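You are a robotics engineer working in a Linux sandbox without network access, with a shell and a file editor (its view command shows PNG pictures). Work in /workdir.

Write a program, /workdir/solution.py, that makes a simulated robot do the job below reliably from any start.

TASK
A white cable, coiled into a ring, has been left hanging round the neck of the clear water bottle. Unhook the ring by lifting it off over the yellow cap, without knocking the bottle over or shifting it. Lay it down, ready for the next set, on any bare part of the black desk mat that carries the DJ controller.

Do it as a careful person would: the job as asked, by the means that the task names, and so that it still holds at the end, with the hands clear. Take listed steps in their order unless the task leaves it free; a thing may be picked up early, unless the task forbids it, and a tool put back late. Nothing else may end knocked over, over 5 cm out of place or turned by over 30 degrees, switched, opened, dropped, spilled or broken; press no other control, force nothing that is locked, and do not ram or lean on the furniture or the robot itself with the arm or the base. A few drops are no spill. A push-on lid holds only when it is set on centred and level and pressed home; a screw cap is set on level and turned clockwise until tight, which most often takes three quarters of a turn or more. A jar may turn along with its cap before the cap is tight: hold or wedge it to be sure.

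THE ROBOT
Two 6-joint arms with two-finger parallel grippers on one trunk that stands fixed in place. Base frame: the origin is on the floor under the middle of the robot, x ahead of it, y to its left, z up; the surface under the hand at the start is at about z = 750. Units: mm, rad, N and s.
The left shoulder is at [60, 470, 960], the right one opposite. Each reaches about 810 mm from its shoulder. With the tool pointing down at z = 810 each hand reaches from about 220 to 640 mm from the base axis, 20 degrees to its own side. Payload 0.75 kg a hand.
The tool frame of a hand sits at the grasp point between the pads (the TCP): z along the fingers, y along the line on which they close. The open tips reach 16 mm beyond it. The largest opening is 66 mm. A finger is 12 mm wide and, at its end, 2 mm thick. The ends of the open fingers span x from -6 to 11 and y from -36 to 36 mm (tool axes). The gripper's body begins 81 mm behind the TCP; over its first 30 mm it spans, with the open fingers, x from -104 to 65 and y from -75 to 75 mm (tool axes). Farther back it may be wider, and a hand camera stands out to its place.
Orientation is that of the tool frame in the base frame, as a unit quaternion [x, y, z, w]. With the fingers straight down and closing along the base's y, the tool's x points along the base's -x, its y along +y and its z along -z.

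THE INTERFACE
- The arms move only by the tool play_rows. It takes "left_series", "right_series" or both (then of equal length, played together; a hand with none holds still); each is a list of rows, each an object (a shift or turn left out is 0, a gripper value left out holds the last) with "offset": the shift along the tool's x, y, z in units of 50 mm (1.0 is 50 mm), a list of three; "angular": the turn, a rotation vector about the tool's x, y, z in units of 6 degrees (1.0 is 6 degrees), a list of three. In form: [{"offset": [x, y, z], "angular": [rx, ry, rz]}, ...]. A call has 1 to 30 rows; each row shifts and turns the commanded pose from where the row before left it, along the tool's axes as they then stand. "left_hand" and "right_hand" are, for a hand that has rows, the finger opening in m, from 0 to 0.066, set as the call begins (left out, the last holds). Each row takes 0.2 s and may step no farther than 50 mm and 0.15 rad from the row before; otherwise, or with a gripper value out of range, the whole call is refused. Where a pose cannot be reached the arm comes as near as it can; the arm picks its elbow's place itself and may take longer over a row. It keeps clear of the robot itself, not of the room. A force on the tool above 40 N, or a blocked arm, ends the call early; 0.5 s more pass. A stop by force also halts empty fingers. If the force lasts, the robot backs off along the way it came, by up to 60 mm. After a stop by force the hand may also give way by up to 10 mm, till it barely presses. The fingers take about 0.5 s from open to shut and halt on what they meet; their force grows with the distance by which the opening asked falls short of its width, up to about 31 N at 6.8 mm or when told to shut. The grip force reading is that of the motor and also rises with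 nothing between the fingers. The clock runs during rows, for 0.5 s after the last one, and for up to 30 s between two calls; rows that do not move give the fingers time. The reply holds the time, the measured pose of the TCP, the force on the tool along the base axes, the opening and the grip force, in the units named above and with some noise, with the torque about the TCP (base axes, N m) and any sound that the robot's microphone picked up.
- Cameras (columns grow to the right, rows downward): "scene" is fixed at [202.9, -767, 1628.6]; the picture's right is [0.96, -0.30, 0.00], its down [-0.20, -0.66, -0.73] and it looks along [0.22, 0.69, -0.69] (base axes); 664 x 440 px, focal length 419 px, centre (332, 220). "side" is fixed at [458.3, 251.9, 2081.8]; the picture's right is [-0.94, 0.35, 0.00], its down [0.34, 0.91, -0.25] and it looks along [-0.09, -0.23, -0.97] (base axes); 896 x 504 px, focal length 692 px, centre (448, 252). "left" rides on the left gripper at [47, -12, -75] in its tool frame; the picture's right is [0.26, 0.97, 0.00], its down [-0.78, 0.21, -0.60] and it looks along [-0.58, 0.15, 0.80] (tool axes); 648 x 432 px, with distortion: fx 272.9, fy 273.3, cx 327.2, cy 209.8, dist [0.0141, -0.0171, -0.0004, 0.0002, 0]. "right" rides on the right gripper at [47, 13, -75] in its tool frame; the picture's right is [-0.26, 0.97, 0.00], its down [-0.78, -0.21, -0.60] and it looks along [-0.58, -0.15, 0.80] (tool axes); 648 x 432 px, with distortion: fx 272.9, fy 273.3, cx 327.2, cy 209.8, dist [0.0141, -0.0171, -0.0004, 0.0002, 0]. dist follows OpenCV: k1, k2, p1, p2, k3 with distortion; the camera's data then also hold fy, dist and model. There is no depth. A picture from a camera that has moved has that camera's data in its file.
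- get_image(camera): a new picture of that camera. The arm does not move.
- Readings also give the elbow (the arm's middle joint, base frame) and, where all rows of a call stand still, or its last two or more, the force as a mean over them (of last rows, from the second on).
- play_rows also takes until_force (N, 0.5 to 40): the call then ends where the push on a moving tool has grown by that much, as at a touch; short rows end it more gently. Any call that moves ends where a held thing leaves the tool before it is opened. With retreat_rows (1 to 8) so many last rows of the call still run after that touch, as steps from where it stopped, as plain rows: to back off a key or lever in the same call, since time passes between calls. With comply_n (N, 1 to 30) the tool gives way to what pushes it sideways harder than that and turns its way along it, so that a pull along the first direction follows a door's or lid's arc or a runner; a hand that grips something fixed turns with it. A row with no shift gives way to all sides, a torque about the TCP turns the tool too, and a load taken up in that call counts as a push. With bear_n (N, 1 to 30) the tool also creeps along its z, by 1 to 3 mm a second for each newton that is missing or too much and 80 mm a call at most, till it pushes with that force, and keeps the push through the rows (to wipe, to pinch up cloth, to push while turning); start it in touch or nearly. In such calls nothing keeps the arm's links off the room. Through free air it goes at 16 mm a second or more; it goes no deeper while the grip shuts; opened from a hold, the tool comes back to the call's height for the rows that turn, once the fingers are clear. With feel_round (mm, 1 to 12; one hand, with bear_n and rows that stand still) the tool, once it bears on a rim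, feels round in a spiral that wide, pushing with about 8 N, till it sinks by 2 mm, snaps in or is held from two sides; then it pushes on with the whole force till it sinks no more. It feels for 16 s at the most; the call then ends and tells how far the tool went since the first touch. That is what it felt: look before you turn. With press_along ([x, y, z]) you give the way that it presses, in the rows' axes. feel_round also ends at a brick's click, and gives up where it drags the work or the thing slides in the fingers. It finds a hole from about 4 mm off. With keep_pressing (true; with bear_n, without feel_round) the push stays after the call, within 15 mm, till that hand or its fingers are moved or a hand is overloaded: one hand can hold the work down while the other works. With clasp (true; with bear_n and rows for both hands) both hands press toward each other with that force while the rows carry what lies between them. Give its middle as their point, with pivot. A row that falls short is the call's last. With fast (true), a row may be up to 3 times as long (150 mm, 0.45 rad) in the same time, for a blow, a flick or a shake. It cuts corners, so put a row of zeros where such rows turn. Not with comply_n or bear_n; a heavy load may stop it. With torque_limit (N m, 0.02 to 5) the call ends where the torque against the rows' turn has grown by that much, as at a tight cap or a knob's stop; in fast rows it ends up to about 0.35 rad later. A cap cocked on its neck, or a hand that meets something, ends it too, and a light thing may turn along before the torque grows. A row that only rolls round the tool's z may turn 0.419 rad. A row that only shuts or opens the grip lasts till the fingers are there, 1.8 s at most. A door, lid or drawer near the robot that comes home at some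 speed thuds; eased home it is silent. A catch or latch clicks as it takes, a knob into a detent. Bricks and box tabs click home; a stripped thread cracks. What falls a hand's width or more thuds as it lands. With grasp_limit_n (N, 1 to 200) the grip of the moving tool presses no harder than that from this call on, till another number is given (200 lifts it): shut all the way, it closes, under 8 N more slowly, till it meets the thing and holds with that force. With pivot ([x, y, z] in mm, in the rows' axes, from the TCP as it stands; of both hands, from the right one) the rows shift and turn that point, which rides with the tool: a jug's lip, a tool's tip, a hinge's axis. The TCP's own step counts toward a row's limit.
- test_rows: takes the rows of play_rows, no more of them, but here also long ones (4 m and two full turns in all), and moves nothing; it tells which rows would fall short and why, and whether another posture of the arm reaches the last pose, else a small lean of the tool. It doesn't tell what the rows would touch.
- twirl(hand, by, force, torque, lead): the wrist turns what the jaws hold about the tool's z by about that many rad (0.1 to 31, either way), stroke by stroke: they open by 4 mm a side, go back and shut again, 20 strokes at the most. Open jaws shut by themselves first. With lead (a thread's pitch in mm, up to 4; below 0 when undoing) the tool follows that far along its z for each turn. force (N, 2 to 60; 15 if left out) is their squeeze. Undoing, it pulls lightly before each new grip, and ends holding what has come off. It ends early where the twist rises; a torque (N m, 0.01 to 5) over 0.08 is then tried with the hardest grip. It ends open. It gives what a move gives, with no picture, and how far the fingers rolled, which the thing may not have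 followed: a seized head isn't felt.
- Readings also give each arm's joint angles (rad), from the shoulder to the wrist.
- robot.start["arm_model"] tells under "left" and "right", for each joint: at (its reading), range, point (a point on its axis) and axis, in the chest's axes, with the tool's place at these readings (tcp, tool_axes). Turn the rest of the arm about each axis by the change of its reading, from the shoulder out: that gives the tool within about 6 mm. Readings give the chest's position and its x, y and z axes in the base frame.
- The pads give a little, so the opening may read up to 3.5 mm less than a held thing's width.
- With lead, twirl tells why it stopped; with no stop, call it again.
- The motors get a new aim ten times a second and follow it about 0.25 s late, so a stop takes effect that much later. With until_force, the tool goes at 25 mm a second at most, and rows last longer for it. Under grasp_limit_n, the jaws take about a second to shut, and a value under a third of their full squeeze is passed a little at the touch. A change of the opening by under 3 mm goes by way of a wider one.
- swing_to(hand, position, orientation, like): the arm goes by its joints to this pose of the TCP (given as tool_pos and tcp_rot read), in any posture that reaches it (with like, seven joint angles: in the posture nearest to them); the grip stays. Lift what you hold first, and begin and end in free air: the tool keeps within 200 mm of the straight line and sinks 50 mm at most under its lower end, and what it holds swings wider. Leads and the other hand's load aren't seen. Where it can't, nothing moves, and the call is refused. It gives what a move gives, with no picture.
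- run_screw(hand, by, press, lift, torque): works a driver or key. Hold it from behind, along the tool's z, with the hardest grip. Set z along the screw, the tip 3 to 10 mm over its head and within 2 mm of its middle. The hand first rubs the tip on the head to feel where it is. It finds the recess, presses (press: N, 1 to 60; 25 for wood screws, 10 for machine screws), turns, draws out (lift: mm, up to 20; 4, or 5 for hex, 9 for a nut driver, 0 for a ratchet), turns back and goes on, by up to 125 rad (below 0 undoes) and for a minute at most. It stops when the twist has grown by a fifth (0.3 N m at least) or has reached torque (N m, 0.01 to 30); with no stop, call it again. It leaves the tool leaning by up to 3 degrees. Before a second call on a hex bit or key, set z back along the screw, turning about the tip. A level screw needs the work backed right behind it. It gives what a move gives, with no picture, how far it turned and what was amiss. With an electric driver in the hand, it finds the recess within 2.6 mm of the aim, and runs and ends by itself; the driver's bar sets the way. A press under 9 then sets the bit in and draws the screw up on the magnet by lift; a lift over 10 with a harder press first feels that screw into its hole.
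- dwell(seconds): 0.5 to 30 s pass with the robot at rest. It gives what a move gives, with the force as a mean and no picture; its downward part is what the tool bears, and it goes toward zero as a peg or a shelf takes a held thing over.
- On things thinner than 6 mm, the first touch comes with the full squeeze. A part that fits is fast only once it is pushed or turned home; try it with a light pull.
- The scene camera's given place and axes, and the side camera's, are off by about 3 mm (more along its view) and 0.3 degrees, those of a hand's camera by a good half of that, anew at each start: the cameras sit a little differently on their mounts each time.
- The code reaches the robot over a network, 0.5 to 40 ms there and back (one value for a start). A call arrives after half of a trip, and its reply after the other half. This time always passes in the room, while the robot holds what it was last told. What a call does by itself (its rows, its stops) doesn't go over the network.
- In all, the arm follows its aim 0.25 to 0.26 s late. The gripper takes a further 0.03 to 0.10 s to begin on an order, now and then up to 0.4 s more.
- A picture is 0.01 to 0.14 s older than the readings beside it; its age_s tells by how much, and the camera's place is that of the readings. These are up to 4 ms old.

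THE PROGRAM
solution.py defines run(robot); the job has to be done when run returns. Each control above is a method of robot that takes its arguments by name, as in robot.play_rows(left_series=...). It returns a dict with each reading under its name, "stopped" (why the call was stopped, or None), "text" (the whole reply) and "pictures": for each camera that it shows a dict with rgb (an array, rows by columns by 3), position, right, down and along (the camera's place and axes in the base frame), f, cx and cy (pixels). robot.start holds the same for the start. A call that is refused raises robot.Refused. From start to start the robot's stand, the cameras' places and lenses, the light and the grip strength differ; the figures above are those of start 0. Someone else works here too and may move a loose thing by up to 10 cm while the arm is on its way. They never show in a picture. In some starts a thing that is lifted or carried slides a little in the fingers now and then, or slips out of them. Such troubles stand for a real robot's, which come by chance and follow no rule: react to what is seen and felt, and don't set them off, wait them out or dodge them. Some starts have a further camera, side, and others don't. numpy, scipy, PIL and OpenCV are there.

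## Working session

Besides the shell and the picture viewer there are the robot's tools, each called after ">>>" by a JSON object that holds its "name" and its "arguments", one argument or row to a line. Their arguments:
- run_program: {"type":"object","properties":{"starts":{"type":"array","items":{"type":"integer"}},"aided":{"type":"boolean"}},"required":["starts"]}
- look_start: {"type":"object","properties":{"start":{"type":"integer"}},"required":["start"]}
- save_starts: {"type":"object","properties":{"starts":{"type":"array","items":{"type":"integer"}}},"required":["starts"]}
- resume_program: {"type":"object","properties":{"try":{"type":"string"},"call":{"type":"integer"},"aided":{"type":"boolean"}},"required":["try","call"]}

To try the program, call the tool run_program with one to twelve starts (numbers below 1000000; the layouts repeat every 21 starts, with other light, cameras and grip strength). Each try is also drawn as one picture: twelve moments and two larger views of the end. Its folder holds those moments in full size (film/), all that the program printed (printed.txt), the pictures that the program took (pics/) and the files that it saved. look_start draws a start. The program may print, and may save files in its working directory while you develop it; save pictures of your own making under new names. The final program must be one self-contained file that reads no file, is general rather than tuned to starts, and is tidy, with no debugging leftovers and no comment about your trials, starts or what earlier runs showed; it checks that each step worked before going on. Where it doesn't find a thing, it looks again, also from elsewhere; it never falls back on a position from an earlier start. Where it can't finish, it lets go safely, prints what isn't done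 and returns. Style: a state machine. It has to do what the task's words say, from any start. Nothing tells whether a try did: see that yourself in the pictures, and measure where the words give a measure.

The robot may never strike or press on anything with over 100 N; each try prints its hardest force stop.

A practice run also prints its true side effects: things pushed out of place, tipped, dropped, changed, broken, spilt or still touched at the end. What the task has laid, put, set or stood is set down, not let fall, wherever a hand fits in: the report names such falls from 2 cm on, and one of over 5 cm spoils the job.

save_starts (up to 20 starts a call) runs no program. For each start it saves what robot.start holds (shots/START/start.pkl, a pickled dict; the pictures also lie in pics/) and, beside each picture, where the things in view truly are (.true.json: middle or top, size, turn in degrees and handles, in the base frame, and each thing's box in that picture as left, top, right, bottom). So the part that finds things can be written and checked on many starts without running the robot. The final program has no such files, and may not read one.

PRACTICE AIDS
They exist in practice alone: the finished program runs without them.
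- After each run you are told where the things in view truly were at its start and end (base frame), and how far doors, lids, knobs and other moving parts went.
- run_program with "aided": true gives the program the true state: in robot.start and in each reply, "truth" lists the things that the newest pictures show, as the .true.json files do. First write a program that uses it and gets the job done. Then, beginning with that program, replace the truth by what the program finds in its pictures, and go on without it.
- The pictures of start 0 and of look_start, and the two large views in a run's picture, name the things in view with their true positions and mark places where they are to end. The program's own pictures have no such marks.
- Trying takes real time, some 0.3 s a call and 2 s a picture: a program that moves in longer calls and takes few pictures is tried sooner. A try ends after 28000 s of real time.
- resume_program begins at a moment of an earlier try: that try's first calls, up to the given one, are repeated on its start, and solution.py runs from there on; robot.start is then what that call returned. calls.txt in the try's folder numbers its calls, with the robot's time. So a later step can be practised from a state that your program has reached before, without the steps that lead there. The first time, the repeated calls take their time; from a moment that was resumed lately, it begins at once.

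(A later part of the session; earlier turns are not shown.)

```bash
cd /workdir && cat src/b_vision.py src/c_tracker.py
```

```text
# ---------------------------------------------------------------- pictures

def disc(radius):
    size = 2 * max(int(round(radius)), 1) + 1
    return cv2.getStructuringElement(cv2.MORPH_ELLIPSE, (size, size))


def blurred(image, sigma):
    return cv2.GaussianBlur(image, (0, 0), sigma)


def sample(image, pixels, outside=None):
    pixels = pixels.astype(np.float32)
    border = cv2.BORDER_REPLICATE if outside is None else cv2.BORDER_CONSTANT
    return cv2.remap(image, pixels[..., 0], pixels[..., 1], cv2.INTER_LINEAR,
                     borderMode=border, borderValue=outside or 0)


def outward(along):
    """Unit normals of the edges of an outline that runs clockwise in the picture."""
    return along[:, ::-1] * (1, -1) / np.maximum(length(along), 1e-6)[:, None]


class Grid:
    """Square cells on a level plane; rows run along x and columns along y."""

    def __init__(self, low, high, cell):
        self.low, self.cell = np.array(low, float), cell
        xs, ys = (np.arange(a, b, cell) for a, b in zip(low, high))
        self.xy = np.stack(np.meshgrid(xs, ys, indexing="ij"), axis=-1).astype(float)

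    def at(self, height):
        return np.dstack([self.xy, np.full(self.xy.shape[:2], height)])

    def read(self, values, xy, outside=0.0):
        return sample(values, ((xy - self.low) / self.cell)[..., ::-1], outside)

    def peaks(self, score, least, count):
        """The places of the best separate maxima."""
        score, found = score.copy(), []
        while len(found) < count and score.max() > least:
            found.append(self.xy[np.unravel_index(score.argmax(), score.shape)])
            score[length(self.xy - found[-1]) < 60] = 0
        return found

    def peak_near(self, score, place, least):
        return self.peaks(score * (length(self.xy - place) < 140), least, 1)


class View:
    """A picture with its camera, and the colour measures that tell the things apart."""

    def __init__(self, picture):
        axes = np.array([picture[name] for name in ("right", "down", "along")], float).T
        self.pose = pose(picture["position"], Rotation.from_matrix(axes).as_matrix())
        self.focal = np.array([picture["f"], picture.get("fy", picture["f"])])
        self.centre = np.array([picture["cx"], picture["cy"]])
        self.lens = picture.get("dist", np.zeros(5))
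        levels = np.log(blurred(picture["rgb"].astype(np.float32), 0.7) + 10)
        red, green, blue = np.moveaxis(levels, -1, 0)
        self.light = (red + green) / 2
        self.yellow = green - blue
        self.orange = np.maximum(red - green - 0.3, 0)
        self.white = blue - np.maximum(red - blue - 0.05, 0)
        self.hidden = np.zeros(red.shape, np.uint8)

    def pixels(self, points):
        """Pixels of points given in the camera's frame."""
        ray = points[..., :2] / np.maximum(points[..., 2:], 1.0)
        square = np.minimum((ray ** 2).sum(axis=-1, keepdims=True), 3.0)
        return ray * (1 + self.lens[0] * square + self.lens[1] * square ** 2) * self.focal + self.centre

    def mask(self, shape, place, grow=0):
        """The pixels that a shape covers; place is its pose in the camera's frame."""
        covered = np.zeros_like(self.hidden)
        for piece in shape:
            corners = np.clip(self.pixels(apply(place, piece)), -3000, 3000)
            hull = cv2.convexHull(np.round(corners * 16).astype(np.int32))
            cv2.fillConvexPoly(covered, hull, 1, cv2.LINE_8, 4)
        return cv2.dilate(covered, disc(grow)) if grow else covered

    def shows(self, pixels, hidden):
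        """Which of the pixels lie in the picture and are not hidden."""
        pixels = np.round(pixels).astype(int)
        shown = np.all((pixels > 3) & (pixels < np.array(hidden.shape[::-1]) - 4), axis=1)
        shown[shown] = hidden[pixels[shown, 1], pixels[shown, 0]] == 0
        return shown

    def outline(self, shape, place, hidden, spacing=3.0):
        """The visible points of a shape's outline, and their outward normals in the picture."""
        hulls = []
        for piece in shape:
            corners = self.pixels(apply(place, piece)).astype(np.float32)
            hulls.append(piece[cv2.convexHull(corners, returnPoints=False).ravel()])
        starts, ends = np.vstack(hulls), np.vstack([np.roll(hull, -1, axis=0) for hull in hulls])
        along = self.pixels(apply(place, ends)) - self.pixels(apply(place, starts))
        spans = np.clip(length(along), 1e-6, 300)
        reached = np.cumsum(spans)
        marks = np.arange(spacing / 2, reached[-1], spacing)
        edge = np.searchsorted(reached, marks)
        points = ends[edge] + ((reached[edge] - marks) / spans[edge])[:, None] * (starts - ends)[edge]
        normals = outward(along[edge])
        shown = self.shows(self.pixels(apply(place, points)) + 2 * normals, hidden | self.mask(shape, place))
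        return points[shown], normals[shown]

    def border(self, corners, place, hidden, spacing=12.0):
        """Like outline, for a long border line that runs clockwise as seen from above."""
        lines = [np.linspace(a, b, int(length(b - a) / spacing)) for a, b in zip(corners, corners[1:])]
        points, onward = np.vstack([line[:-1] for line in lines]), np.vstack([line[1:] for line in lines])
        spots = apply(place, points)
        normals = outward(self.pixels(apply(place, onward)) - self.pixels(spots))
        shown = (spots[:, 2] > 0.55 * length(spots)) & self.shows(self.pixels(spots), hidden)
        return points[shown], normals[shown]

    def at(self, measure, points):
        """A measure of the picture at a grid of points in the room, and which of them are seen."""
        pixels = self.pixels(apply(inverse(self.pose), points))
        return sample(measure, pixels), sample(self.hidden, pixels, outside=1) == 0


def edge_offsets(measure, pixels, normals, spread, contrast):
    """How far outward the measure falls off at each outline point, and how sure that is (0 to 1)."""
    offsets = np.arange(-4 * round(spread) - 10, 4 * round(spread) + 11) / 2
    profile = sample(measure, pixels[:, None] + normals[:, None] * offsets[:, None])
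    fall = np.maximum(profile[:, :-4] - profile[:, 4:], 0) / contrast
    offsets = offsets[2:-2]
    best = (fall ** 4 * np.exp(-0.5 * (offsets / spread) ** 2)).argmax(axis=1)
    near = fall ** 4 * (np.abs(offsets - offsets[best, None]) <= 2)
    offset = near @ offsets / (near.sum(axis=1) + 1e-9)
    strength = fall[np.arange(len(best)), best] ** 2
    return offset, strength / (1 + strength) / (1 + (offset / spread) ** 2)


@dataclass
class Figure:
    """Something whose edges are sought in a picture."""
    trace: Callable  # its place in the camera's frame -> outline points and normals
    place: Callable  # the unknowns -> its place in the camera's frame
    measure: np.ndarray  # higher on the thing than beside it
    contrast: float
    spread: float  # how many pixels off it may be at first
    weight: float


def fit_figures(view, figures, covariance, start, rounds=10):
    """Gauss-Newton fit of the figures to their edges, for unknowns with zero mean and this covariance.

    Gives the unknowns, their new covariance and for each figure the share of its outline found.
    """
    prior = np.linalg.inv(covariance)
    state, found = start.copy(), {}
    for left in np.linspace(1, 0, rounds):
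        normal, pull = prior.copy(), -prior @ state
        for name, figure in figures.items():
            place = figure.place(state)
            points, normals = figure.trace(place)
            found[name] = 0.0
            if len(points) == 0:
                continue
            pixels = view.pixels(apply(place, points))
            spread = 1.5 * (figure.spread / 1.5) ** left
            offset, trust = edge_offsets(figure.measure, pixels, normals, spread, figure.contrast)
            probes = [view.pixels(apply(figure.place(state + probe), points)) for probe in 1e-4 * np.eye(len(state))]
            slopes = ((np.array(probes) - pixels) * normals).sum(axis=-1) / 1e-4
            normal += (slopes * trust * figure.weight) @ slopes.T
            pull += slopes @ (trust * figure.weight * offset)
            found[name] = trust.sum() / (len(trust) + 5)
        state += np.linalg.solve(normal, pull)
    return state, np.linalg.inv(normal), found


# ---------------------------------------------------------------- finding things

DESK = Grid((150, -760), (800, 760), 4.0)
DESK_FINE = Grid((150, -500), (720, 760), 2.0)
MAT = Grid(-MAT_SIZE / 2 - 8, MAT_SIZE / 2 + 8, 4.0)  # in the mat's own frame
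ON_MAT = np.all(np.abs(MAT.xy) < MAT_SIZE / 2, axis=-1)


def beside(image, shift):
    """For each cell of the fine grid, the value that lies this shift away from it."""
    return np.roll(image, np.round(-shift[:2] / DESK_FINE.cell).astype(int), axis=(0, 1))


def cap_scores(view):
    """How much each place of the desk looks as if a yellow disc of the cap's size were above it."""
    yellow, seen = view.at(view.yellow - 2 * view.orange, DESK_FINE.at(CAP_TOP_Z - CAP_HEIGHT / 2))
    yellow = blurred(yellow, 0.7)
    wood = np.percentile(yellow, 85)
    steps = []
    for way in circle(CAP_RADIUS, 16):
        rim = np.maximum.reduce([beside(yellow, part * way) for part in (0.4, 0.6, 0.8, 1.0)])
        around = np.maximum(beside(yellow, 1.7 * way), beside(yellow, 2.2 * way))
        steps.append(rim - around - 0.5 * np.maximum(wood - around, 0))
    return blurred(np.sort(steps, axis=0)[1:8].mean(axis=0) * seen, 1.5)


def coil_scores(view, floor=MAT_Z):
    """How much each place looks like the middle of a white coil that lies at the height floor."""
    white, seen = view.at(view.white, DESK_FINE.at(floor + LYING_HEIGHT))
    white = blurred(white, 0.7)
    ridges = []
    for way in circle(1.0, 20):
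        sides = np.maximum(beside(white, (COIL_INNER - 6) * way), beside(white, (COIL_OUTER + 6) * way))
        ridge = beside(white, COIL_RADIUS * way) - sides
        ridges.append(np.clip(ridge / 0.3, -0.3, 1) * beside(seen, COIL_RADIUS * way))
    return np.mean(ridges, axis=0)


def match_ring(view, poses, reach):
    """The pose, shifted by up to reach pixels, whose outline lies best on white edges; and its score."""
    smooth = blurred(view.white, 1.0)
    slope = [cv2.Sobel(smooth, -1, *order) / 4 for order in ((1, 0), (0, 1))]
    ways = circle(1.0, 16)[:, :2]
    falls = [np.clip(-(a * slope[0] + b * slope[1]) / 0.25, -0.3, 1) * (view.hidden == 0) for a, b in ways]
    falls = [np.pad(blurred(cv2.dilate(fall.astype(np.float32), disc(1)), 1.0), reach) for fall in falls]
    size, best = 2 * reach + 1, (None, 0.0)
    for candidate in poses:
        place = inverse(view.pose) @ candidate
        points, normals = view.outline(RING_SHAPE, place, view.hidden, 4.0)
        weights = np.where(points[:, 0] > COIL_OUTER + 1, 2.0, 1.0)
        score = np.zeros((size, size), np.float32)
        pixels = np.round(view.pixels(apply(place, points))).astype(int)
        for (u, v), way, weight in zip(pixels, (normals @ ways.T).argmax(axis=1), weights):
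            score += weight * falls[way][v:v + size, u:u + size]
        score /= weights.sum() + 10
        if score.max() > best[1]:
            shift = np.array(np.unravel_index(score.argmax(), score.shape))[::-1] - reach
            best = view.pose @ shifted(place, np.r_[shift / view.focal * place[2, 3], 0]), score.max()
    return best


def find_mat(views):
    """Pose of the dark rectangle of the mat's size that stands out best, and how well it does."""
    layers = [view.at(view.light, DESK.at(MAT_Z)) for view in views]
    layers = [np.where(seen, light - np.percentile(light[seen], 75), np.nan) for light, seen in layers if seen.any()]
    middle = DESK.xy.mean(axis=(0, 1))
    local = Grid((-560, -800), (560, 800), DESK.cell)
    rows, columns = np.round(MAT_SIZE / DESK.cell / 2).astype(int)
    best = (None, 0.0)
    for yaw in np.arange(-30, 30.1, 1.5) * DEG:
        xy = middle + local.xy @ turn(yaw * Z)[:2, :2].T
        light = np.array([DESK.read(layer.astype(np.float32), xy, np.nan) for layer in layers])
        dark = np.clip((-light - 0.35) / 0.35, 0, 1)
        sides = []
        for axis, half, span in ((0, rows, (2 * columns, 1)), (1, columns, (1, 2 * rows))):
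            for sign in (1, -1):
                inside, outside = np.roll(dark, 2 * sign, axis + 1), np.roll(dark, -sign, axis + 1)
                edge = np.nan_to_num(np.maximum(inside - outside, 0)).mean(axis=0)
                sides.append(np.roll(cv2.blur(edge, span), -sign * half, axis))
        filled = cv2.blur(np.nan_to_num(dark, nan=0.7).mean(axis=0), (2 * columns, 2 * rows))
        score = np.sqrt(np.maximum((sides[0] + sides[1]) * (sides[2] + sides[3]), 0)) * filled ** 2
        if score.max() > best[1]:
            centre = xy[np.unravel_index(score.argmax(), score.shape)]
            best = pose((*centre, MAT_Z), turn(yaw * Z)), score.max()
    return best


def mat_light(view, mat):
    """How much lighter than bare mat each of its places looks, and which of them are seen."""
    light, seen = view.at(blurred(view.light, 0.7), apply(mat, MAT.at(0)))
    light, seen = blurred(light, 0.75), seen & ON_MAT
    return light - (np.percentile(light[seen], 30) if seen.any() else 0), seen


def margins_of(free):
    return cv2.distanceTransform(free.astype(np.uint8), cv2.DIST_L2, 5) * MAT.cell


def bare_margins(view, mat):
    """For each place of the mat, how far around it the view shows nothing but bare mat."""
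    light, seen = mat_light(view, mat)
    return margins_of(seen & (light < 0.5) & (length(np.dstack(np.gradient(light, MAT.cell))) < 0.015))


def clutter_margins(view, mat):
    """For each place of the mat, how far it is from anything light that the view shows on it."""
    light, seen = mat_light(view, mat)
    return margins_of(~seen | (light < 0.8))

# ---------------------------------------------------------------- tracking

class Tracker:
    """Kalman filter that follows the things through the hand camera's pictures.

    It also estimates how far the hand truly lies from where its motors read it. While the ring is
    held, its pose is kept in the tool's frame.
    """
    HAND, CAP, RING, MAT = slice(0, 6), slice(6, 9), slice(9, 15), slice(15, 18)

    def __init__(self, reading, camera):
        self.reading = reading
        self.mount = inverse(camera) @ reading  # the tool in the camera's frame
        self.mount_shift = np.zeros(3)
        self.error = np.zeros(6)
        self.cap = self.ring = self.mat = None
        self.held = False
        self.covariance = np.eye(18)
        self.forget(self.HAND, [6] * 3 + [3.5 * DEG] * 3)

    def forget(self, part, sigmas):
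        self.covariance[part] = self.covariance[:, part] = 0
        self.loosen(part, sigmas)

    def loosen(self, part, sigmas):
        self.covariance[part, part] += np.diag(np.square(sigmas))

    @property
    def hand(self):
        return nudged(self.reading, self.error)

    @property
    def ring_pose(self):
        return self.hand @ self.ring if self.held else self.ring

    def as_read(self, hand):
        """What the motors will read when the hand truly has this pose."""
        return nudged(hand, -self.error)

    def tool_place(self):
        return shifted(self.mount, self.mount_shift)

    def moved(self, reading):
        step = step_between(self.reading, reading)
        way = length(step[:3]) + 150 * length(step[3:])
        self.reading = reading
        self.loosen(self.HAND, [min(0.07 * way, 4)] * 3 + [min(0.02 * way, 0.8) * DEG] * 3)

    def adopt(self, view, opening):
        """Give a view of the hand camera its best known pose, and mark where the fingers hide it."""
        self.moved(view.pose @ self.mount)
        view.pose = self.hand @ inverse(self.tool_place())
        view.hidden = view.mask(finger_shape(opening, 75), self.tool_place(), grow=4)

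    def calibrate(self, view, opening):
        """Find how the camera sits on its mount from where it shows the fingertips."""
        def tips(place):
            points, normals = view.outline(finger_shape(opening, 30), place, np.zeros_like(view.hidden))
            return points[points[:, 2] > -10], normals[points[:, 2] > -10]

        figure = Figure(tips, lambda shift: shifted(self.mount, shift), -view.light, 0.25, 7.0, 0.15)
        shift, _, found = fit_figures(view, {"tips": figure}, 1.5 ** 2 * np.eye(3), np.zeros(3))
        if found["tips"] > 0.5:
            self.mount_shift = shift

    def set_mat(self, mat):
        self.mat = mat
        self.forget(self.MAT, [7, 7, 0.8 * DEG])

    def set_cap(self, place):
        self.cap = np.r_[place, CAP_TOP_Z]
        self.forget(self.CAP, [30, 30, 1])

    def set_hanging_ring(self, ring):
        self.ring, self.held = ring, False
        self.forget(self.RING, [2.5] * 3 + [3 * DEG, 3 * DEG, 10 * DEG])
        tie = np.eye(18)
        tie[self.RING.start:self.RING.start + 3, self.CAP] = np.eye(3)
        self.covariance = tie @ self.covariance @ tie.T

    def set_lying_ring(self, ring):
        self.ring, self.held = ring, False
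        self.forget(self.RING, [20, 20, 6, 6 * DEG, 6 * DEG, 10 * DEG])

    def set_held_ring(self, ring):
        self.ring, self.held = inverse(self.hand) @ ring, True
        self.forget(self.RING, [1.5] * 3 + [2 * DEG] * 3)

    def loosen_grip(self):
        """A held ring may slide a little, but above all it pivots between the pads."""
        pivoting = np.eye(6)
        pivoting[:3, 3:] = np.cross(np.eye(3), self.ring[:3, 3] - PINCH_POINT).T
        spread = pivoting * [0.7, 0.5, 0.5, 0.7 * DEG, 3 * DEG, 1 * DEG]
        self.covariance[self.RING, self.RING] += spread @ spread.T

    def mat_after(self, step):
        return nudged(self.mat, np.r_[step[:2], 0, 0, 0, step[2]])

    def figures(self, view, start):
        def from_base(state):
            return self.tool_place() @ inverse(nudged(self.reading, self.error + state[self.HAND]))

        def cap(state):
            return from_base(state) @ pose(self.cap + state[self.CAP])

        def ring(state):
            return (self.tool_place() if self.held else from_base(state)) @ nudged(self.ring, state[self.RING])

        def mat(state):
            return from_base(state) @ self.mat_after(state[self.MAT])

        figures, by_cap, by_ring, cap_distance = {}, view.hidden, view.hidden, 0.0
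        if self.cap is not None and cap(start)[2, 3] > 40:
            by_cap = view.hidden | view.mask(CAP_SHAPE, cap(start), grow=3)
            cap_distance = length(cap(start)[:3, 3])
            figures["cap"] = Figure(lambda place: view.outline(CAP_SHAPE, place, by_ring),
                                    cap, view.yellow, 0.3, 7.0, 0.15)
        if self.ring is not None and ring(start)[2, 3] > 40:
            nearer = [piece for piece in RING_SHAPE if length(apply(ring(start), piece[0])) < cap_distance]
            by_ring = view.hidden | view.mask(nearer, ring(start), grow=3)
            figures["ring"] = Figure(lambda place: view.outline(RING_SHAPE, place, by_cap),
                                     ring, view.white, 0.15, 4.0, 0.08)
        if self.mat is not None:
            figures["mat"] = Figure(lambda place: view.border(MAT_BORDER, place, by_cap | by_ring),
                                    mat, -view.light, 0.45, 20.0, 0.03)
        return figures

    def update(self, view, seen_ring=None):
        """Fit the things to an adopted view; seen_ring is where the ring was roughly seen in it."""
        self.loosen(self.HAND, [0.5] * 3 + [0.2 * DEG] * 3)
        self.loosen(self.CAP, [0.4, 0.4, 0.1])
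        if self.held:
            self.loosen_grip()
        else:
            self.loosen(self.RING, [0.3] * 3 + [0.3 * DEG] * 3)
        start = np.zeros(18)
        if seen_ring is not None:
            seen = inverse(self.hand) @ seen_ring if self.held else seen_ring
            miss = step_between(self.ring, seen)
            if self.held:
                start[self.RING] = miss
            else:
                start[:3] = -miss[:3]
        state, self.covariance, found = fit_figures(view, self.figures(view, start), self.covariance, start)
        self.error = self.error + state[self.HAND]
        if self.mat is not None:
            self.mat = self.mat_after(state[self.MAT])
        if self.cap is not None:
            self.cap = self.cap + state[self.CAP]
        if self.ring is not None:
            self.ring = nudged(self.ring, state[self.RING])
        view.pose = self.hand @ inverse(self.tool_place())
        return found
```

```bash
cd /workdir && cat dev.py mkinj.py inj_body.py ed.py summ.py film.py; ls runs
```

```text
# ================= development logging (not part of the final program)
import pickle as _pk, traceback as _tb
_LOG=[]; _TXT=[]
def _eul(T): return np.round(Rotation.from_matrix(T[:3,:3]).as_euler('ZYX',degrees=True),1)
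def _say(*a): _TXT.append(' '.join(str(x) for x in a))
class _Spy:
    def __init__(s,robot): s._r=robot; s.start=robot.start; s.Refused=robot.Refused; s.n=0; s.last=robot.start; s.truth=None
    def __getattr__(s,name):
        f=getattr(s._r,name)
        def call(**k):
            r=f(**k); s.n+=1
            if r.get('truth'): s.truth=r['truth']
            if name=='get_image':
                p=dict(r['pictures'][k['camera']]); p['rgb']=cv2.imencode('.png',p['rgb'])[1]; _LOG.append(dict(n=s.n,cam=k['camera'],pic=p,read={a:b for a,b in s.last.items() if a not in('pictures','text','truth')},truth=r.get('truth'),state=_S[0]))
            else:
                s.last=r
                if r['stopped'] or 'ound' in r['text'] or 'short' in r['text']: _say('  !!',s.n,name,r['stopped'],'|',[l for l in r['text'].split('\n') if ':' not in l[:22] or 'ound' in l][:4])
            return r
        return call
_S=['']; _print=print
def run(robot):
    np.set_printoptions(suppress=True,precision=1,linewidth=250)
    spy=_Spy(robot); job=Job(spy)
    for st in State:
        n=st.name.lower()
        if callable(getattr(job,n,None)):
            def w(f=getattr(job,n),n=n):
                _S[0]=n; _say('==',n,'call',spy.n,'t',spy.last['time']); return f()
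            setattr(job,n,w)
    fo=Arm.follow
    def follow(a,poses,pace,learn=True):
        try: fo(a,poses,pace,learn)
        finally:
            m=step_between(poses[-1],a.pose); F=np.array(spy.last[a.side+'_force'])
            _say('  go',spy.n,poses[-1][:3,3],'miss',m[:3],m[3:]/DEG,'st %d/%d'%(a.stretch(a.pose),max(map(a.stretch,poses))),'F %d'%length(F),'w',a.opening,'sag',np.round(a.sag*1000).astype(int),'fr',np.round(a.friction*1000).astype(int))
    Arm.follow=follow
    up=Tracker.update
    def update(t,view,seen=None):
        f=up(t,view,seen); tr=''
        if spy.truth:
            th={x['name']:x for x in (spy.truth['things'] if isinstance(spy.truth,dict) else spy.truth)}
            c=th.get('coiled cable'); l=th.get('lid'); tr='TRUE %s %s'%(c and (c['centre'],c['yaw'],c['tilt']),l and l['centre'])
        _say('  see',spy.n,{k:round(float(v),2) for k,v in f.items()},'err',t.error[:3],t.error[3:]/DEG,'cap',t.cap,'ring',*((t.ring_pose[:3,3],_eul(t.ring_pose)) if t.ring is not None else ()),*(('inhand',t.ring[:3,3],_eul(t.ring)) if t.held else ()),tr)
        if _LOG and _LOG[-1]['cam']=='left':
            z=np.zeros(18); _LOG[-1]['dots']=np.vstack([view.pixels(apply(g.place(z),g.trace(g.place(z))[0])) for g in t.figures(view,z).values()])
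            _LOG[-1]['tracker']=copy.deepcopy(t.__dict__)
        return f
    Tracker.update=update
    mr=match_ring
    def match(view,poses,reach):
        r=mr(view,poses,reach); _say('  match %.2f of %d'%(r[1],len(poses))); return r
    globals()['match_ring']=match
    ca=Tracker.calibrate
    def calibrate(t,v,o):
        ca(t,v,o); _say('  calib',t.mount_shift); _LOG[-1]['calib']=1
    Tracker.calibrate=calibrate
    sm=Tracker.set_mat
    def set_mat(t,m): _LOG[-1]['mat']=m; _say('  mat',m[:2,3],heading(m)/DEG); sm(t,m)
    Tracker.set_mat=set_mat
    cs=job.choose_spot
    def choose_spot():
        s=cs(); w=job.tracker.mat@s; _say('  spot',w[:2,3],_eul(w),'margin %.0f'%job.margin(apply(s,RING_POINTS))); return s
    job.choose_spot=choose_spot
    lg=job.let_go
    def let_go():
        t=job.tracker
        if t.ring is not None: _say('  release z %.1f'%t.ring_pose[2,3],_eul(t.ring_pose),'F',spy.last['left_force'])
        lg()
    job.let_go=let_go
    gr=Arm.grip
    def grip(a,o):
        p=a.pose; gr(a,o); _say('  grip',spy.n,'%.0f'%o,'w',a.opening,'moved',step_between(p,a.pose)[:3],'F',spy.last['left_force'])
    Arm.grip=grip
    cg=job.choose_grasp
    def choose_grasp():
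        g=cg(); _say('  grasp',g.tool[:3,3],_eul(g.tool),'room %.0f'%job.room(job.tracker.ring@g.tool,g.opening)); return g
    job.choose_grasp=choose_grasp
    globals()['print']=lambda *a:(_say('  PRINT',*a),_print(*a))
    if 'inject' in globals(): inject(job,spy)
    try: job.run()
    except Exception: print(_tb.format_exc()); _say(_tb.format_exc())
    _say('END t',spy.last['time'],'calls',spy.n)
    open('trace.txt','w').write('\n'.join(_TXT)+'\n')
    _pk.dump(dict(log=_LOG,start={k:v for k,v in robot.start.items() if k!='pictures'},margins=job.margins,mat=job.tracker.mat,spot=job.spot),open('log.pkl','wb'))
# mkinj.py 'start:fault' ... -> inj.py
import sys,util
tab={}
for a in sys.argv[1:]:
    s,f=a.split(':',1); tab[tuple(round(x) for x in util.load(int(s))['pictures']['scene']['position'])]=f
open('inj.py','w').write('_TAB=%r\n'%tab+open('inj_body.py').read())
def inject(job,spy):
    key=tuple(round(x) for x in spy.start['pictures']['scene']['position'])
    faults=_TAB.get(key,'').split('+'); _say('FAULT',faults); _print('FAULT',faults)
    def drop():
        _say('  DROP at',job.tracker.ring_pose[:3,3])
        job.arm.play([Arm.STILL]*4,55); job.arm.play([Arm.STILL]*4,0)
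    def at_move(state,k,action):
        mv=job.move; c=[0]
        def move(poses,pace=FINE_PACE,learn=True):
            if _S[0]==state:
                c[0]+=1
                if c[0]==k: return action(mv,poses,pace,learn)
            return mv(poses,pace,learn)
        job.move=move
    for f in faults:
        p=f.split(',')
        if p[0]=='drop':      # drop,state,k,fraction
            def act(mv,poses,pace,learn,fr=float(p[3]) if len(p)>3 else 1):
                mv(poses[:max(1,round(fr*len(poses)))],pace,learn); drop(); job.arm.aim=job.arm.pose; raise Interrupted('injected: the held thing left the tool')
            at_move(p[1],int(p[2]),act)
        if p[0]=='dropat':    # dropat,dx,dy,z,yaw : carry the ring there (from the cap) and drop it
            def act(mv,poses,pace,learn,q=[float(x) for x in p[1:]]):
                t=job.tracker; g=pose((t.cap[0]+q[0],t.cap[1]+q[1],q[2]),turn(q[3]*DEG*Z)@turn((q[4] if len(q)>4 else 0)*DEG*X))@inverse(t.ring)
                job.travel(job.eased(g,12*DEG)); drop(); job.arm.aim=job.arm.pose; raise Interrupted('injected: the held thing left the tool')
            at_move('carry',1,act)
        if p[0]=='stop':
            def act(mv,poses,pace,learn):
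                mv(poses[:max(1,len(poses)//2)],pace,learn)
                r=spy.play_rows(left_series=[{'offset':[0,0,-0.2]}],until_force=0.5); job.arm.read(r); job.arm.aim=job.arm.pose; job.arm.ways=np.zeros(6); job.tracker.moved(job.arm.pose); raise Interrupted('injected stop: %s'%r['stopped'])
            at_move(p[1],int(p[2]),act)
        if p[0]=='moved':     # the belief jumps as if the bottle had been moved the other way
            def act(mv,poses,pace,learn,d=np.array([float(p[3]),float(p[4]),0])):
                t=job.tracker; t.cap=t.cap+d; t.ring=shifted(t.ring,d) if t.ring is not None else None; mv([shifted(x,d*(i+1)/len(poses)) for i,x in enumerate(poses)],pace,learn)
            at_move(p[1],int(p[2]),act)
        if p[0]=='loose':     # loosen the grip for a moment so that the ring pivots
            def act(mv,poses,pace,learn,w=float(p[3])):
                mv(poses,pace,learn); job.arm.read(spy.play_rows(left_series=[Arm.STILL]*int(w),left_hand=0,grasp_limit_n=1)); job.arm.read(spy.play_rows(left_series=[Arm.STILL]*4,left_hand=0,grasp_limit_n=200)); _say('  LOOSE',job.arm.opening)
            at_move(p[1],int(p[2]),act)
        if p[0]=='noside': job.fixed_cameras=['scene']
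        if p[0]=='missgrasp':
            g=job.grasp; c=[0]
            def grasp():
                c[0]+=1
                if c[0]==1: job.move([job.tracker.hand@pose(-22*Z)])
                return g()
            job.grasp=grasp
        if p[0]=='setbacks': job.MOST_SETBACKS=int(p[1])
def edit(p,*pairs):
    s=open(p).read()
    for a,b in pairs:
        assert s.count(a)==1,(s.count(a),a)
        s=s.replace(a,b)
    open(p,'w').write(s)
import sys,re,glob,numpy as np
def nums(s): return np.array([float(x) for x in re.findall(r'-?\d+\.?\d*',s)])
for run in sorted(sum((glob.glob(a) for a in sys.argv[1:]),[]),key=lambda r:(r[:8],int(r.split('start')[1]))):
    L=open(run+'/trace.txt').read().split('\n'); st=''; M=[];R=[];C=[];F=[];H=[];W=[];lid=[];two=[];states=[];off=[];err=None;tm=[]
    for l in L:
        if l.startswith('=='): st=l.split()[1]; states.append(st)
        if l.startswith('  release'): tm.append(float(l.split()[2]))
        if l.startswith('  match'): (two if 'of 60' in l else M).append(float(l.split()[1]))
        if l.startswith('  go'):
            F.append(int(re.search(r'F (\d+)',l)[1]))
            if st in('unhook','carry'): W.append(float(re.search(r' w ([\d.]+)',l)[1]))
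        if l.startswith('  see'):
            m=re.search(r"'ring': ([\d.]+)",l); m and R.append(float(m[1]))
            m=re.search(r"'cap': ([\d.]+)",l); m and st in('find_bottle','approach') and C.append(float(m[1]))
            m=re.search(r'inhand (\[.*?\]) (\[.*?\])',l)
            if m: h=nums(m[1]+m[2]); h[5]=(h[5]+90)%180-90; H.append(h)
            m=re.search(r'\) (\[[\d., -]+\])$',l); m and lid.append(nums(m[1]))
            if st=='grasp': err=nums(re.search(r'err (\[.*?\] \[.*?\])',l)[1])
    H=np.array(H) if H else np.zeros((1,6)); lid=np.array(lid) if lid else np.zeros((1,3))
    f=lambda a,p=1:'['+' '.join(('%.'+str(p)+'f')%x for x in a)+']'
    std=['survey','map_mat','find_bottle','find_ring','approach','grasp','unhook','carry','lay','verify','withdraw']
    print(run[5:],'two',f(two[:2],2),'m%.2f r%.2f c%.2f'%(min(M or[0]),min(R or[0]),min(C or[0])),'F',max(F),'w',f([min(W or[0]),max(W or[0])]),'inhand',f(H[0],0),'d',f(np.ptp(H,axis=0),0),'rel',f(tm,0),'!!'*any('!!' in l for l in L),'' if states==std else ' '.join(s[:6] for s in states))
# montage of the program's own pictures: film.py RUN [call numbers | state names] 
import sys
from util import *
D=pickle.load(open(sys.argv[1]+'/log.pkl','rb')); sel=sys.argv[2].split(',') if len(sys.argv)>2 else None; ims=[]
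for d in D['log']:
    if sel and str(d['n']) not in sel and d['state'] not in sel: continue
    im=bright(cv2.imdecode(d['pic']['rgb'],1))
    for u in d.get('dots',[]): cv2.circle(im,tuple(np.round(u).astype(int)),0,(0,0,255),-1)
    if im.shape[1]>700: im=cv2.resize(im,(648,365),interpolation=cv2.INTER_AREA)
    cv2.putText(im,'%d %s'%(d['n'],d['state']),(5,25),0,0.8,(0,255,255),2); ims.append(im[:432,:648])
if len(ims)>9: ims=[ims[int(round(i))] for i in np.linspace(0,len(ims)-1,9)]
cv2.imwrite('m.png',mont(ims,3))
003_start2
004_start2
005_start0
005_start1
006_start0
006_start1
007_start10
007_start11
007_start2
007_start3
007_start4
007_start5
007_start6
007_start7
007_start8
007_start9
008_start112
008_start113
008_start114
008_start115
008_start116
008_start117
008_start118
008_start119
008_start120
008_start121
008_start122
008_start123
009_start118
009_start121
010_start124
010_start125
010_start126
011_start1001
011_start10010
011_start11011
011_start12012
011_start2002
011_start3003
011_start4004
011_start5005
011_start6006
011_start7007
011_start8008
011_start9009
012_start12
012_start13
012_start14
012_start15
012_start16
012_start17
013_start18
013_start19
013_start20
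013_start21
013_start22
013_start23
014_start21
014_start22
014_start24
014_start25
014_start26
014_start27
```

```bash
cd /workdir && grep -n -E "^==|PRINT|DROP|!!|  grasp|  spot" runs/014_start22/trace.txt | cut -c1-220 | head -70; echo; sed -n '/DROP/,+60p' runs/014_start22/trace.txt | cut -c1-200
```

```text
2:== survey call 0 t 0.0
8:== map_mat call 7 t 16.0
11:== find_bottle call 10 t 28.3
17:== find_ring call 14 t 34.0
24:== approach call 16 t 36.2
25:  grasp [59.1  0.5  2.2] [  0.  -8. 180.] room 20
48:== grasp call 31 t 49.5
53:== unhook call 34 t 52.4
75:== carry call 48 t 62.3
76:  spot [267.6 -79.3] [2.4 0.  0. ] margin 28
78:  DROP at [284.9  77.5 982.2]
79:  PRINT CARRY: injected: the held thing left the tool
80:== recover call 51 t 70.0
85:== survey call 54 t 74.6
91:== map_mat call 61 t 89.4
94:== find_bottle call 64 t 101.2
100:== find_ring call 68 t 106.8
119:== search_desk call 74 t 114.7
218:  PRINT SEARCH_DESK: the ring is not found
219:== recover call 126 t 283.7
220:== survey call 126 t 283.7
226:== map_mat call 133 t 296.2
229:== find_bottle call 136 t 308.2
235:== find_ring call 140 t 313.6
254:== search_desk call 146 t 321.2
357:  PRINT SEARCH_DESK: the ring is not found
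358:== recover call 203 t 494.8
359:== survey call 203 t 494.8
365:== map_mat call 210 t 507.6
368:== find_bottle call 213 t 519.6
374:== find_ring call 217 t 525.0
393:== search_desk call 223 t 532.8
414:== approach call 227 t 541.9
415:  grasp [-16.3  26.3  -9.4] [-150.  -24.    0.] room 131
425:  PRINT APPROACH: the ring is not where it was
426:== recover call 234 t 553.8
430:== survey call 236 t 557.0
436:== map_mat call 243 t 572.6
439:== find_bottle call 246 t 585.4
445:== find_ring call 250 t 590.9
464:== search_desk call 256 t 598.6
563:  PRINT SEARCH_DESK: the ring is not found
564:== recover call 309 t 764.2
565:== survey call 309 t 764.2
571:== map_mat call 316 t 776.8
574:== find_bottle call 319 t 788.6
580:== find_ring call 323 t 794.4
599:== search_desk call 329 t 801.9
620:== approach call 333 t 810.4
621:  grasp [-16.3  26.3  -9.4] [-150.  -24.    0.] room 119
634:  PRINT APPROACH: the ring is not where it was
635:== recover call 342 t 824.1
639:== survey call 344 t 827.6
645:== map_mat call 352 t 844.2
648:== find_bottle call 355 t 857.1
654:== find_ring call 359 t 862.7
673:== search_desk call 365 t 870.8
694:== approach call 369 t 878.4
695:  grasp [-16.3  26.3  -9.4] [-150.  -24.    0.] room 134
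702:  PRINT APPROACH: the ring is not where it was
703:== recover call 374 t 889.1
707:== survey call 376 t 892.3
713:== map_mat call 383 t 907.6
716:== find_bottle call 386 t 919.4
722:== find_ring call 390 t 925.2
741:== search_desk call 396 t 933.0
846:  PRINT SEARCH_DESK: the ring is not found
847:== recover call 450 t 1104.1
848:== survey call 450 t 1104.1
854:== map_mat call 457 t 1116.7

  DROP at [284.9  77.5 982.2]
  PRINT CARRY: injected: the held thing left the tool
== recover call 51 t 70.0
  release z 982.2 [-29.9 -11.4  54.3] F [0.9, -2.4, 3.1]
  grip 52 8 w 8.1 moved [ 0.   0.1 -0.2] F [1.0, -3.6, 3.2]
  grip 53 56 w 55.9 moved [ 0.  -0.1  0.1] F [-4.9, 21.5, -3.4]
  go 54 [ 308.8   31.9 1016.7] miss [-0.3 -0.6 -0.8] [-0.3 -1.   0. ] st 594/595 F 28 w 55.9 sag [ -1  -7 -11  -1   4   0] fr [ 4 16  6  2  4  6]
== survey call 54 t 74.6
  go 55 [ 230. -620. 1070.] miss [ 1.5  0.1 -5.9] [1.6 0.5 0.2] st 382/384 F 13 w 65.9 sag [0 0 0 0 0 0] fr [ 4 20 13  4  7  6]
  go 57 [ 225.6  624.8 1072.6] miss [-2.   1.3  1.6] [-0.2 -0.7  0.3] st 392/594 F 11 w 55.9 sag [ -1  -7 -11  -1   4   0] fr [ 4 16  6  2  4  6]
  grip 58 66 w 65.9 moved [ 0.  -0.1  0. ] F [5.2, 4.7, 3.2]
  calib [-2.8 -0.2  1.4]
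  mat [ 374. -294.] 0.0
== map_mat call 61 t 89.4
  go 63 [ 369.3   -7.9 1031. ] miss [-1.7 -1.1  1.3] [-0.1 -0.3 -0.2] st 550/550 F 20 w 65.9 sag [ -1  -7 -11  -1   4   0] fr [ 4 16  6  2  4  6]
  see 64 {'mat': 0.41} err [ 3.  -5.7 -1. ] [ 0.6 -3.6 -1. ] cap None ring TRUE ([245.0, 218.0, 782.0], 108.0, 90) [370.0, 100.0, 960.0]
== find_bottle call 64 t 101.2
  go 65 [ 405.2  113.3 1072. ] miss [ 1.8 -1.2  1.5] [-0.2  0.  -0.1] st 550/550 F 22 w 65.9 sag [ -1  -7 -11  -1   4   0] fr [ 4 16  6  2  4  6]
  see 66 {'mat': 0.45} err [ 3.4 -5.  -2.3] [ 1.4 -3.8 -0.7] cap None ring TRUE ([245.0, 218.0, 782.0], 108.0, 90) [370.0, 100.0, 960.0]
  see 66 {'cap': 0.45, 'mat': 0.48} err [ 3.  -5.4  3.4] [ 1.9 -3.7 -0.6] cap [373.   99.4 965.9] ring TRUE ([245.0, 218.0, 782.0], 108.0, 90) [370.0, 100.0, 960.0]
  go 67 [ 425.   104.7 1027.6] miss [ 0.9 -0.2  0.1] [-0.2 -0.   0.2] st 552/551 F 18 w 65.9 sag [ -1  -7 -11  -1   4   0] fr [ 4 16  6  2  4  6]
  see 68 {'cap': 0.59, 'mat': 0.6} err [ 3.7 -5.2  0.9] [ 1.9 -3.5 -0.7] cap [373.1  99.4 965.9] ring TRUE ([245.0, 218.0, 782.0], 108.0, 90) [370.0, 100.0, 960.0]
== find_ring call 68 t 106.8
  go 69 [ 404.4  104.6 1030.1] miss [-0.7 -1.5 -2.4] [-0.1  0.1 -0. ] st 540/552 F 23 w 65.9 sag [ -1  -7 -11  -1   4   0] fr [ 4 16  6  2  4  6]
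  see 70 {'cap': 0.54, 'mat': 0.62} err [ 3.2 -5.4  2.5] [ 1.9 -3.6 -0.7] cap [372.7  99.4 965.9] ring TRUE ([245.0, 218.0, 782.0], 108.0, 90) [370.0, 100.0, 960.0]
  match 0.40 of 60
  see 70 {'cap': 0.55, 'ring': 0.16, 'mat': 0.57} err [ 0.3 -5.8  3.8] [ 2.1 -5.  -1. ] cap [371.4  99.3 965.9] ring [360.4 103.2 914.8] [126.2  15.1  -0.3] TRUE ([245.0, 218.0, 782.0], 108.0, 90) [37
  match 0.39 of 60
  see 70 {'cap': 0.55, 'ring': 0.17, 'mat': 0.58} err [ 0.8 -5.8  3.8] [ 2.1 -4.8 -1. ] cap [371.6  99.3 965.9] ring [361.5 103.5 914.6] [113.   15.6 178.8] TRUE ([245.0, 218.0, 782.0], 108.0, 90) [37
  go 71 [ 404.4  134.7 1028.5] miss [-1.2 -0.9  0.8] [-0.  -0.1  0. ] st 520/540 F 19 w 65.9 sag [ -1  -7 -11  -1   4   0] fr [ 4 16  6  2  4  6]
  see 72 {'cap': 0.5, 'mat': 0.62} err [ 3.7 -4.8  2.3] [ 2.1 -3.5 -0.8] cap [372.5  99.2 965.9] ring TRUE ([245.0, 218.0, 782.0], 108.0, 90) [370.0, 100.0, 960.0]
  match 0.32 of 60
  see 72 {'cap': 0.5, 'ring': 0.17, 'mat': 0.58} err [ 1.9 -5.6  3.1] [ 2.3 -4.5 -1. ] cap [371.7  98.8 965.9] ring [363.2 100.4 914.9] [131.3  15.8   0.3] TRUE ([245.0, 218.0, 782.0], 108.0, 90) [370
  match 0.33 of 60
  see 72 {'cap': 0.5, 'ring': 0.15, 'mat': 0.59} err [ 2.1 -4.8  3.6] [ 2.2 -4.2 -0.9] cap [371.3  99.1 965.9] ring [364.6  89.4 914.5] [ -93.9   20.  -179.3] TRUE ([245.0, 218.0, 782.0], 108.0, 90) [
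  go 73 [ 403.8   74.  1028.7] miss [-0.  -0.8 -0.4] [ 0.1  0.  -0.2] st 561/560 F 23 w 65.9 sag [ -1  -7 -11  -1   4   0] fr [ 4 16  6  2  4  6]
  see 74 {'cap': 0.54, 'mat': 0.59} err [ 3.1 -6.5  3.3] [ 2.1 -3.7 -0.5] cap [372.4  99.1 965.9] ring TRUE ([245.0, 218.0, 782.0], 108.0, 90) [370.0, 100.0, 960.0]
  match 0.42 of 60
  see 74 {'cap': 0.54, 'ring': 0.14, 'mat': 0.52} err [-0.9 -7.8  4.6] [ 2.4 -5.7 -0.9] cap [370.8  98.6 965.9] ring [356.4 103.7 915.7] [98.  17.6 -1.4] TRUE ([245.0, 218.0, 782.0], 108.0, 90) [370.0
  match 0.41 of 60
  see 74 {'cap': 0.54, 'ring': 0.1, 'mat': 0.53} err [ 0.7 -7.1  4.3] [ 2.2 -4.9 -0.8] cap [371.4  99.  965.9] ring [361.2 106.6 915.1] [ 99.4  17.8 178.4] TRUE ([245.0, 218.0, 782.0], 108.0, 90) [370
== search_desk call 74 t 114.7
  go 75 [ 232.2 -124.9  884.7] miss [ 0.7 -0.8  0.4] [ 0.3 -0.4  0.1] st 536/561 F 7 w 65.9 sag [ -1  -7 -11  -1   4   0] fr [ 4 16  6  2  4  6]
  see 76 {'mat': 0.1} err [ 3.7 -6.9  1.1] [ 3.1 -3.3 -0.3] cap [372.5  98.4 965.9] ring TRUE ([245.0, 218.0, 782.0], 108.0, 90) None
  match 0.41 of 60
  see 76 {'ring': 0.25, 'mat': 0.09} err [ 4.4 -7.2  0.6] [ 3.2 -3.1 -0.3] cap [372.8  98.2 965.8] ring [ 265.2 -232.7  767. ] [102.9   2.7  -3.5] TRUE ([245.0, 218.0, 782.0], 108.0, 90) None
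  match 0.42 of 60
  see 76 {'ring': 0.3, 'mat': 0.08} err [ 3.8 -7.   2.2] [ 3.3 -3.3 -0.3] cap [372.4  98.3 965.9] ring [ 270.3 -225.5  757.1] [ -77.7   -2.5 -179.5] TRUE ([245.0, 218.0, 782.0], 108.0, 90) None
  match 0.35 of 60
  see 76 {'ring': 0.3, 'mat': 0.07} err [ 3.1 -6.6  5.2] [ 3.6 -3.6 -0.3] cap [371.9  98.5 966.1] ring [ 263.7 -171.1  791.9] [-83.4  -3.7  -3.8] TRUE ([245.0, 218.0, 782.0], 108.0, 90) None
  match 0.33 of 60
  see 76 {'ring': 0.28, 'mat': 0.07} err [ 3.2 -6.5  4.6] [ 3.6 -3.7 -0.3] cap [372.1  98.6 966. ] ring [ 264.3 -170.7  792.1] [-100.5   -2.5  175. ] TRUE ([245.0, 218.0, 782.0], 108.0, 90) None
  go 77 [ 264.8 -149.8  886.9] miss [ 0.3  1.5 -0.9] [ 0.4 -0.3  0.2] st 538/538 F 19 w 65.9 sag [ -1  -7 -11  -1   4   0] fr [ 4 16  6  2  4  6]
  see 78 {'mat': 0.11} err [ 3.8 -6.6  0.3] [ 3.4 -3.2 -0.3] cap [372.5  98.4 965.9] ring TRUE ([245.0, 218.0, 782.0], 108.0, 90) None
  match 0.42 of 60
  see 78 {'ring': 0.28, 'mat': 0.11} err [ 3.9 -7.2 -1.3] [ 3.3 -3.2 -0.3] cap [372.6  98.2 965.8] ring [ 357.9 -302.4  750.7] [-113.8    1.4   -3.9] TRUE ([245.0, 218.0, 782.0], 108.0, 90) None
  match 0.42 of 60
  see 78 {'ring': 0.29, 'mat': 0.1} err [ 3.6 -7.1 -0.9] [ 3.3 -3.3 -0.3] cap [372.4  98.2 965.8] ring [ 357.9 -303.2  750.5] [-73.1   2.5 176.9] TRUE ([245.0, 218.0, 782.0], 108.0, 90) None
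  match 0.43 of 60
  see 78 {'ring': 0.28, 'mat': 0.11} err [ 4.1 -6.8 -0.1] [ 3.4 -3.1 -0.3] cap [372.7  98.4 965.8] ring [ 239.5 -159.3  799.8] [99.9  3.  -2.1] TRUE ([245.0, 218.0, 782.0], 108.0, 90) None
  match 0.40 of 60
```

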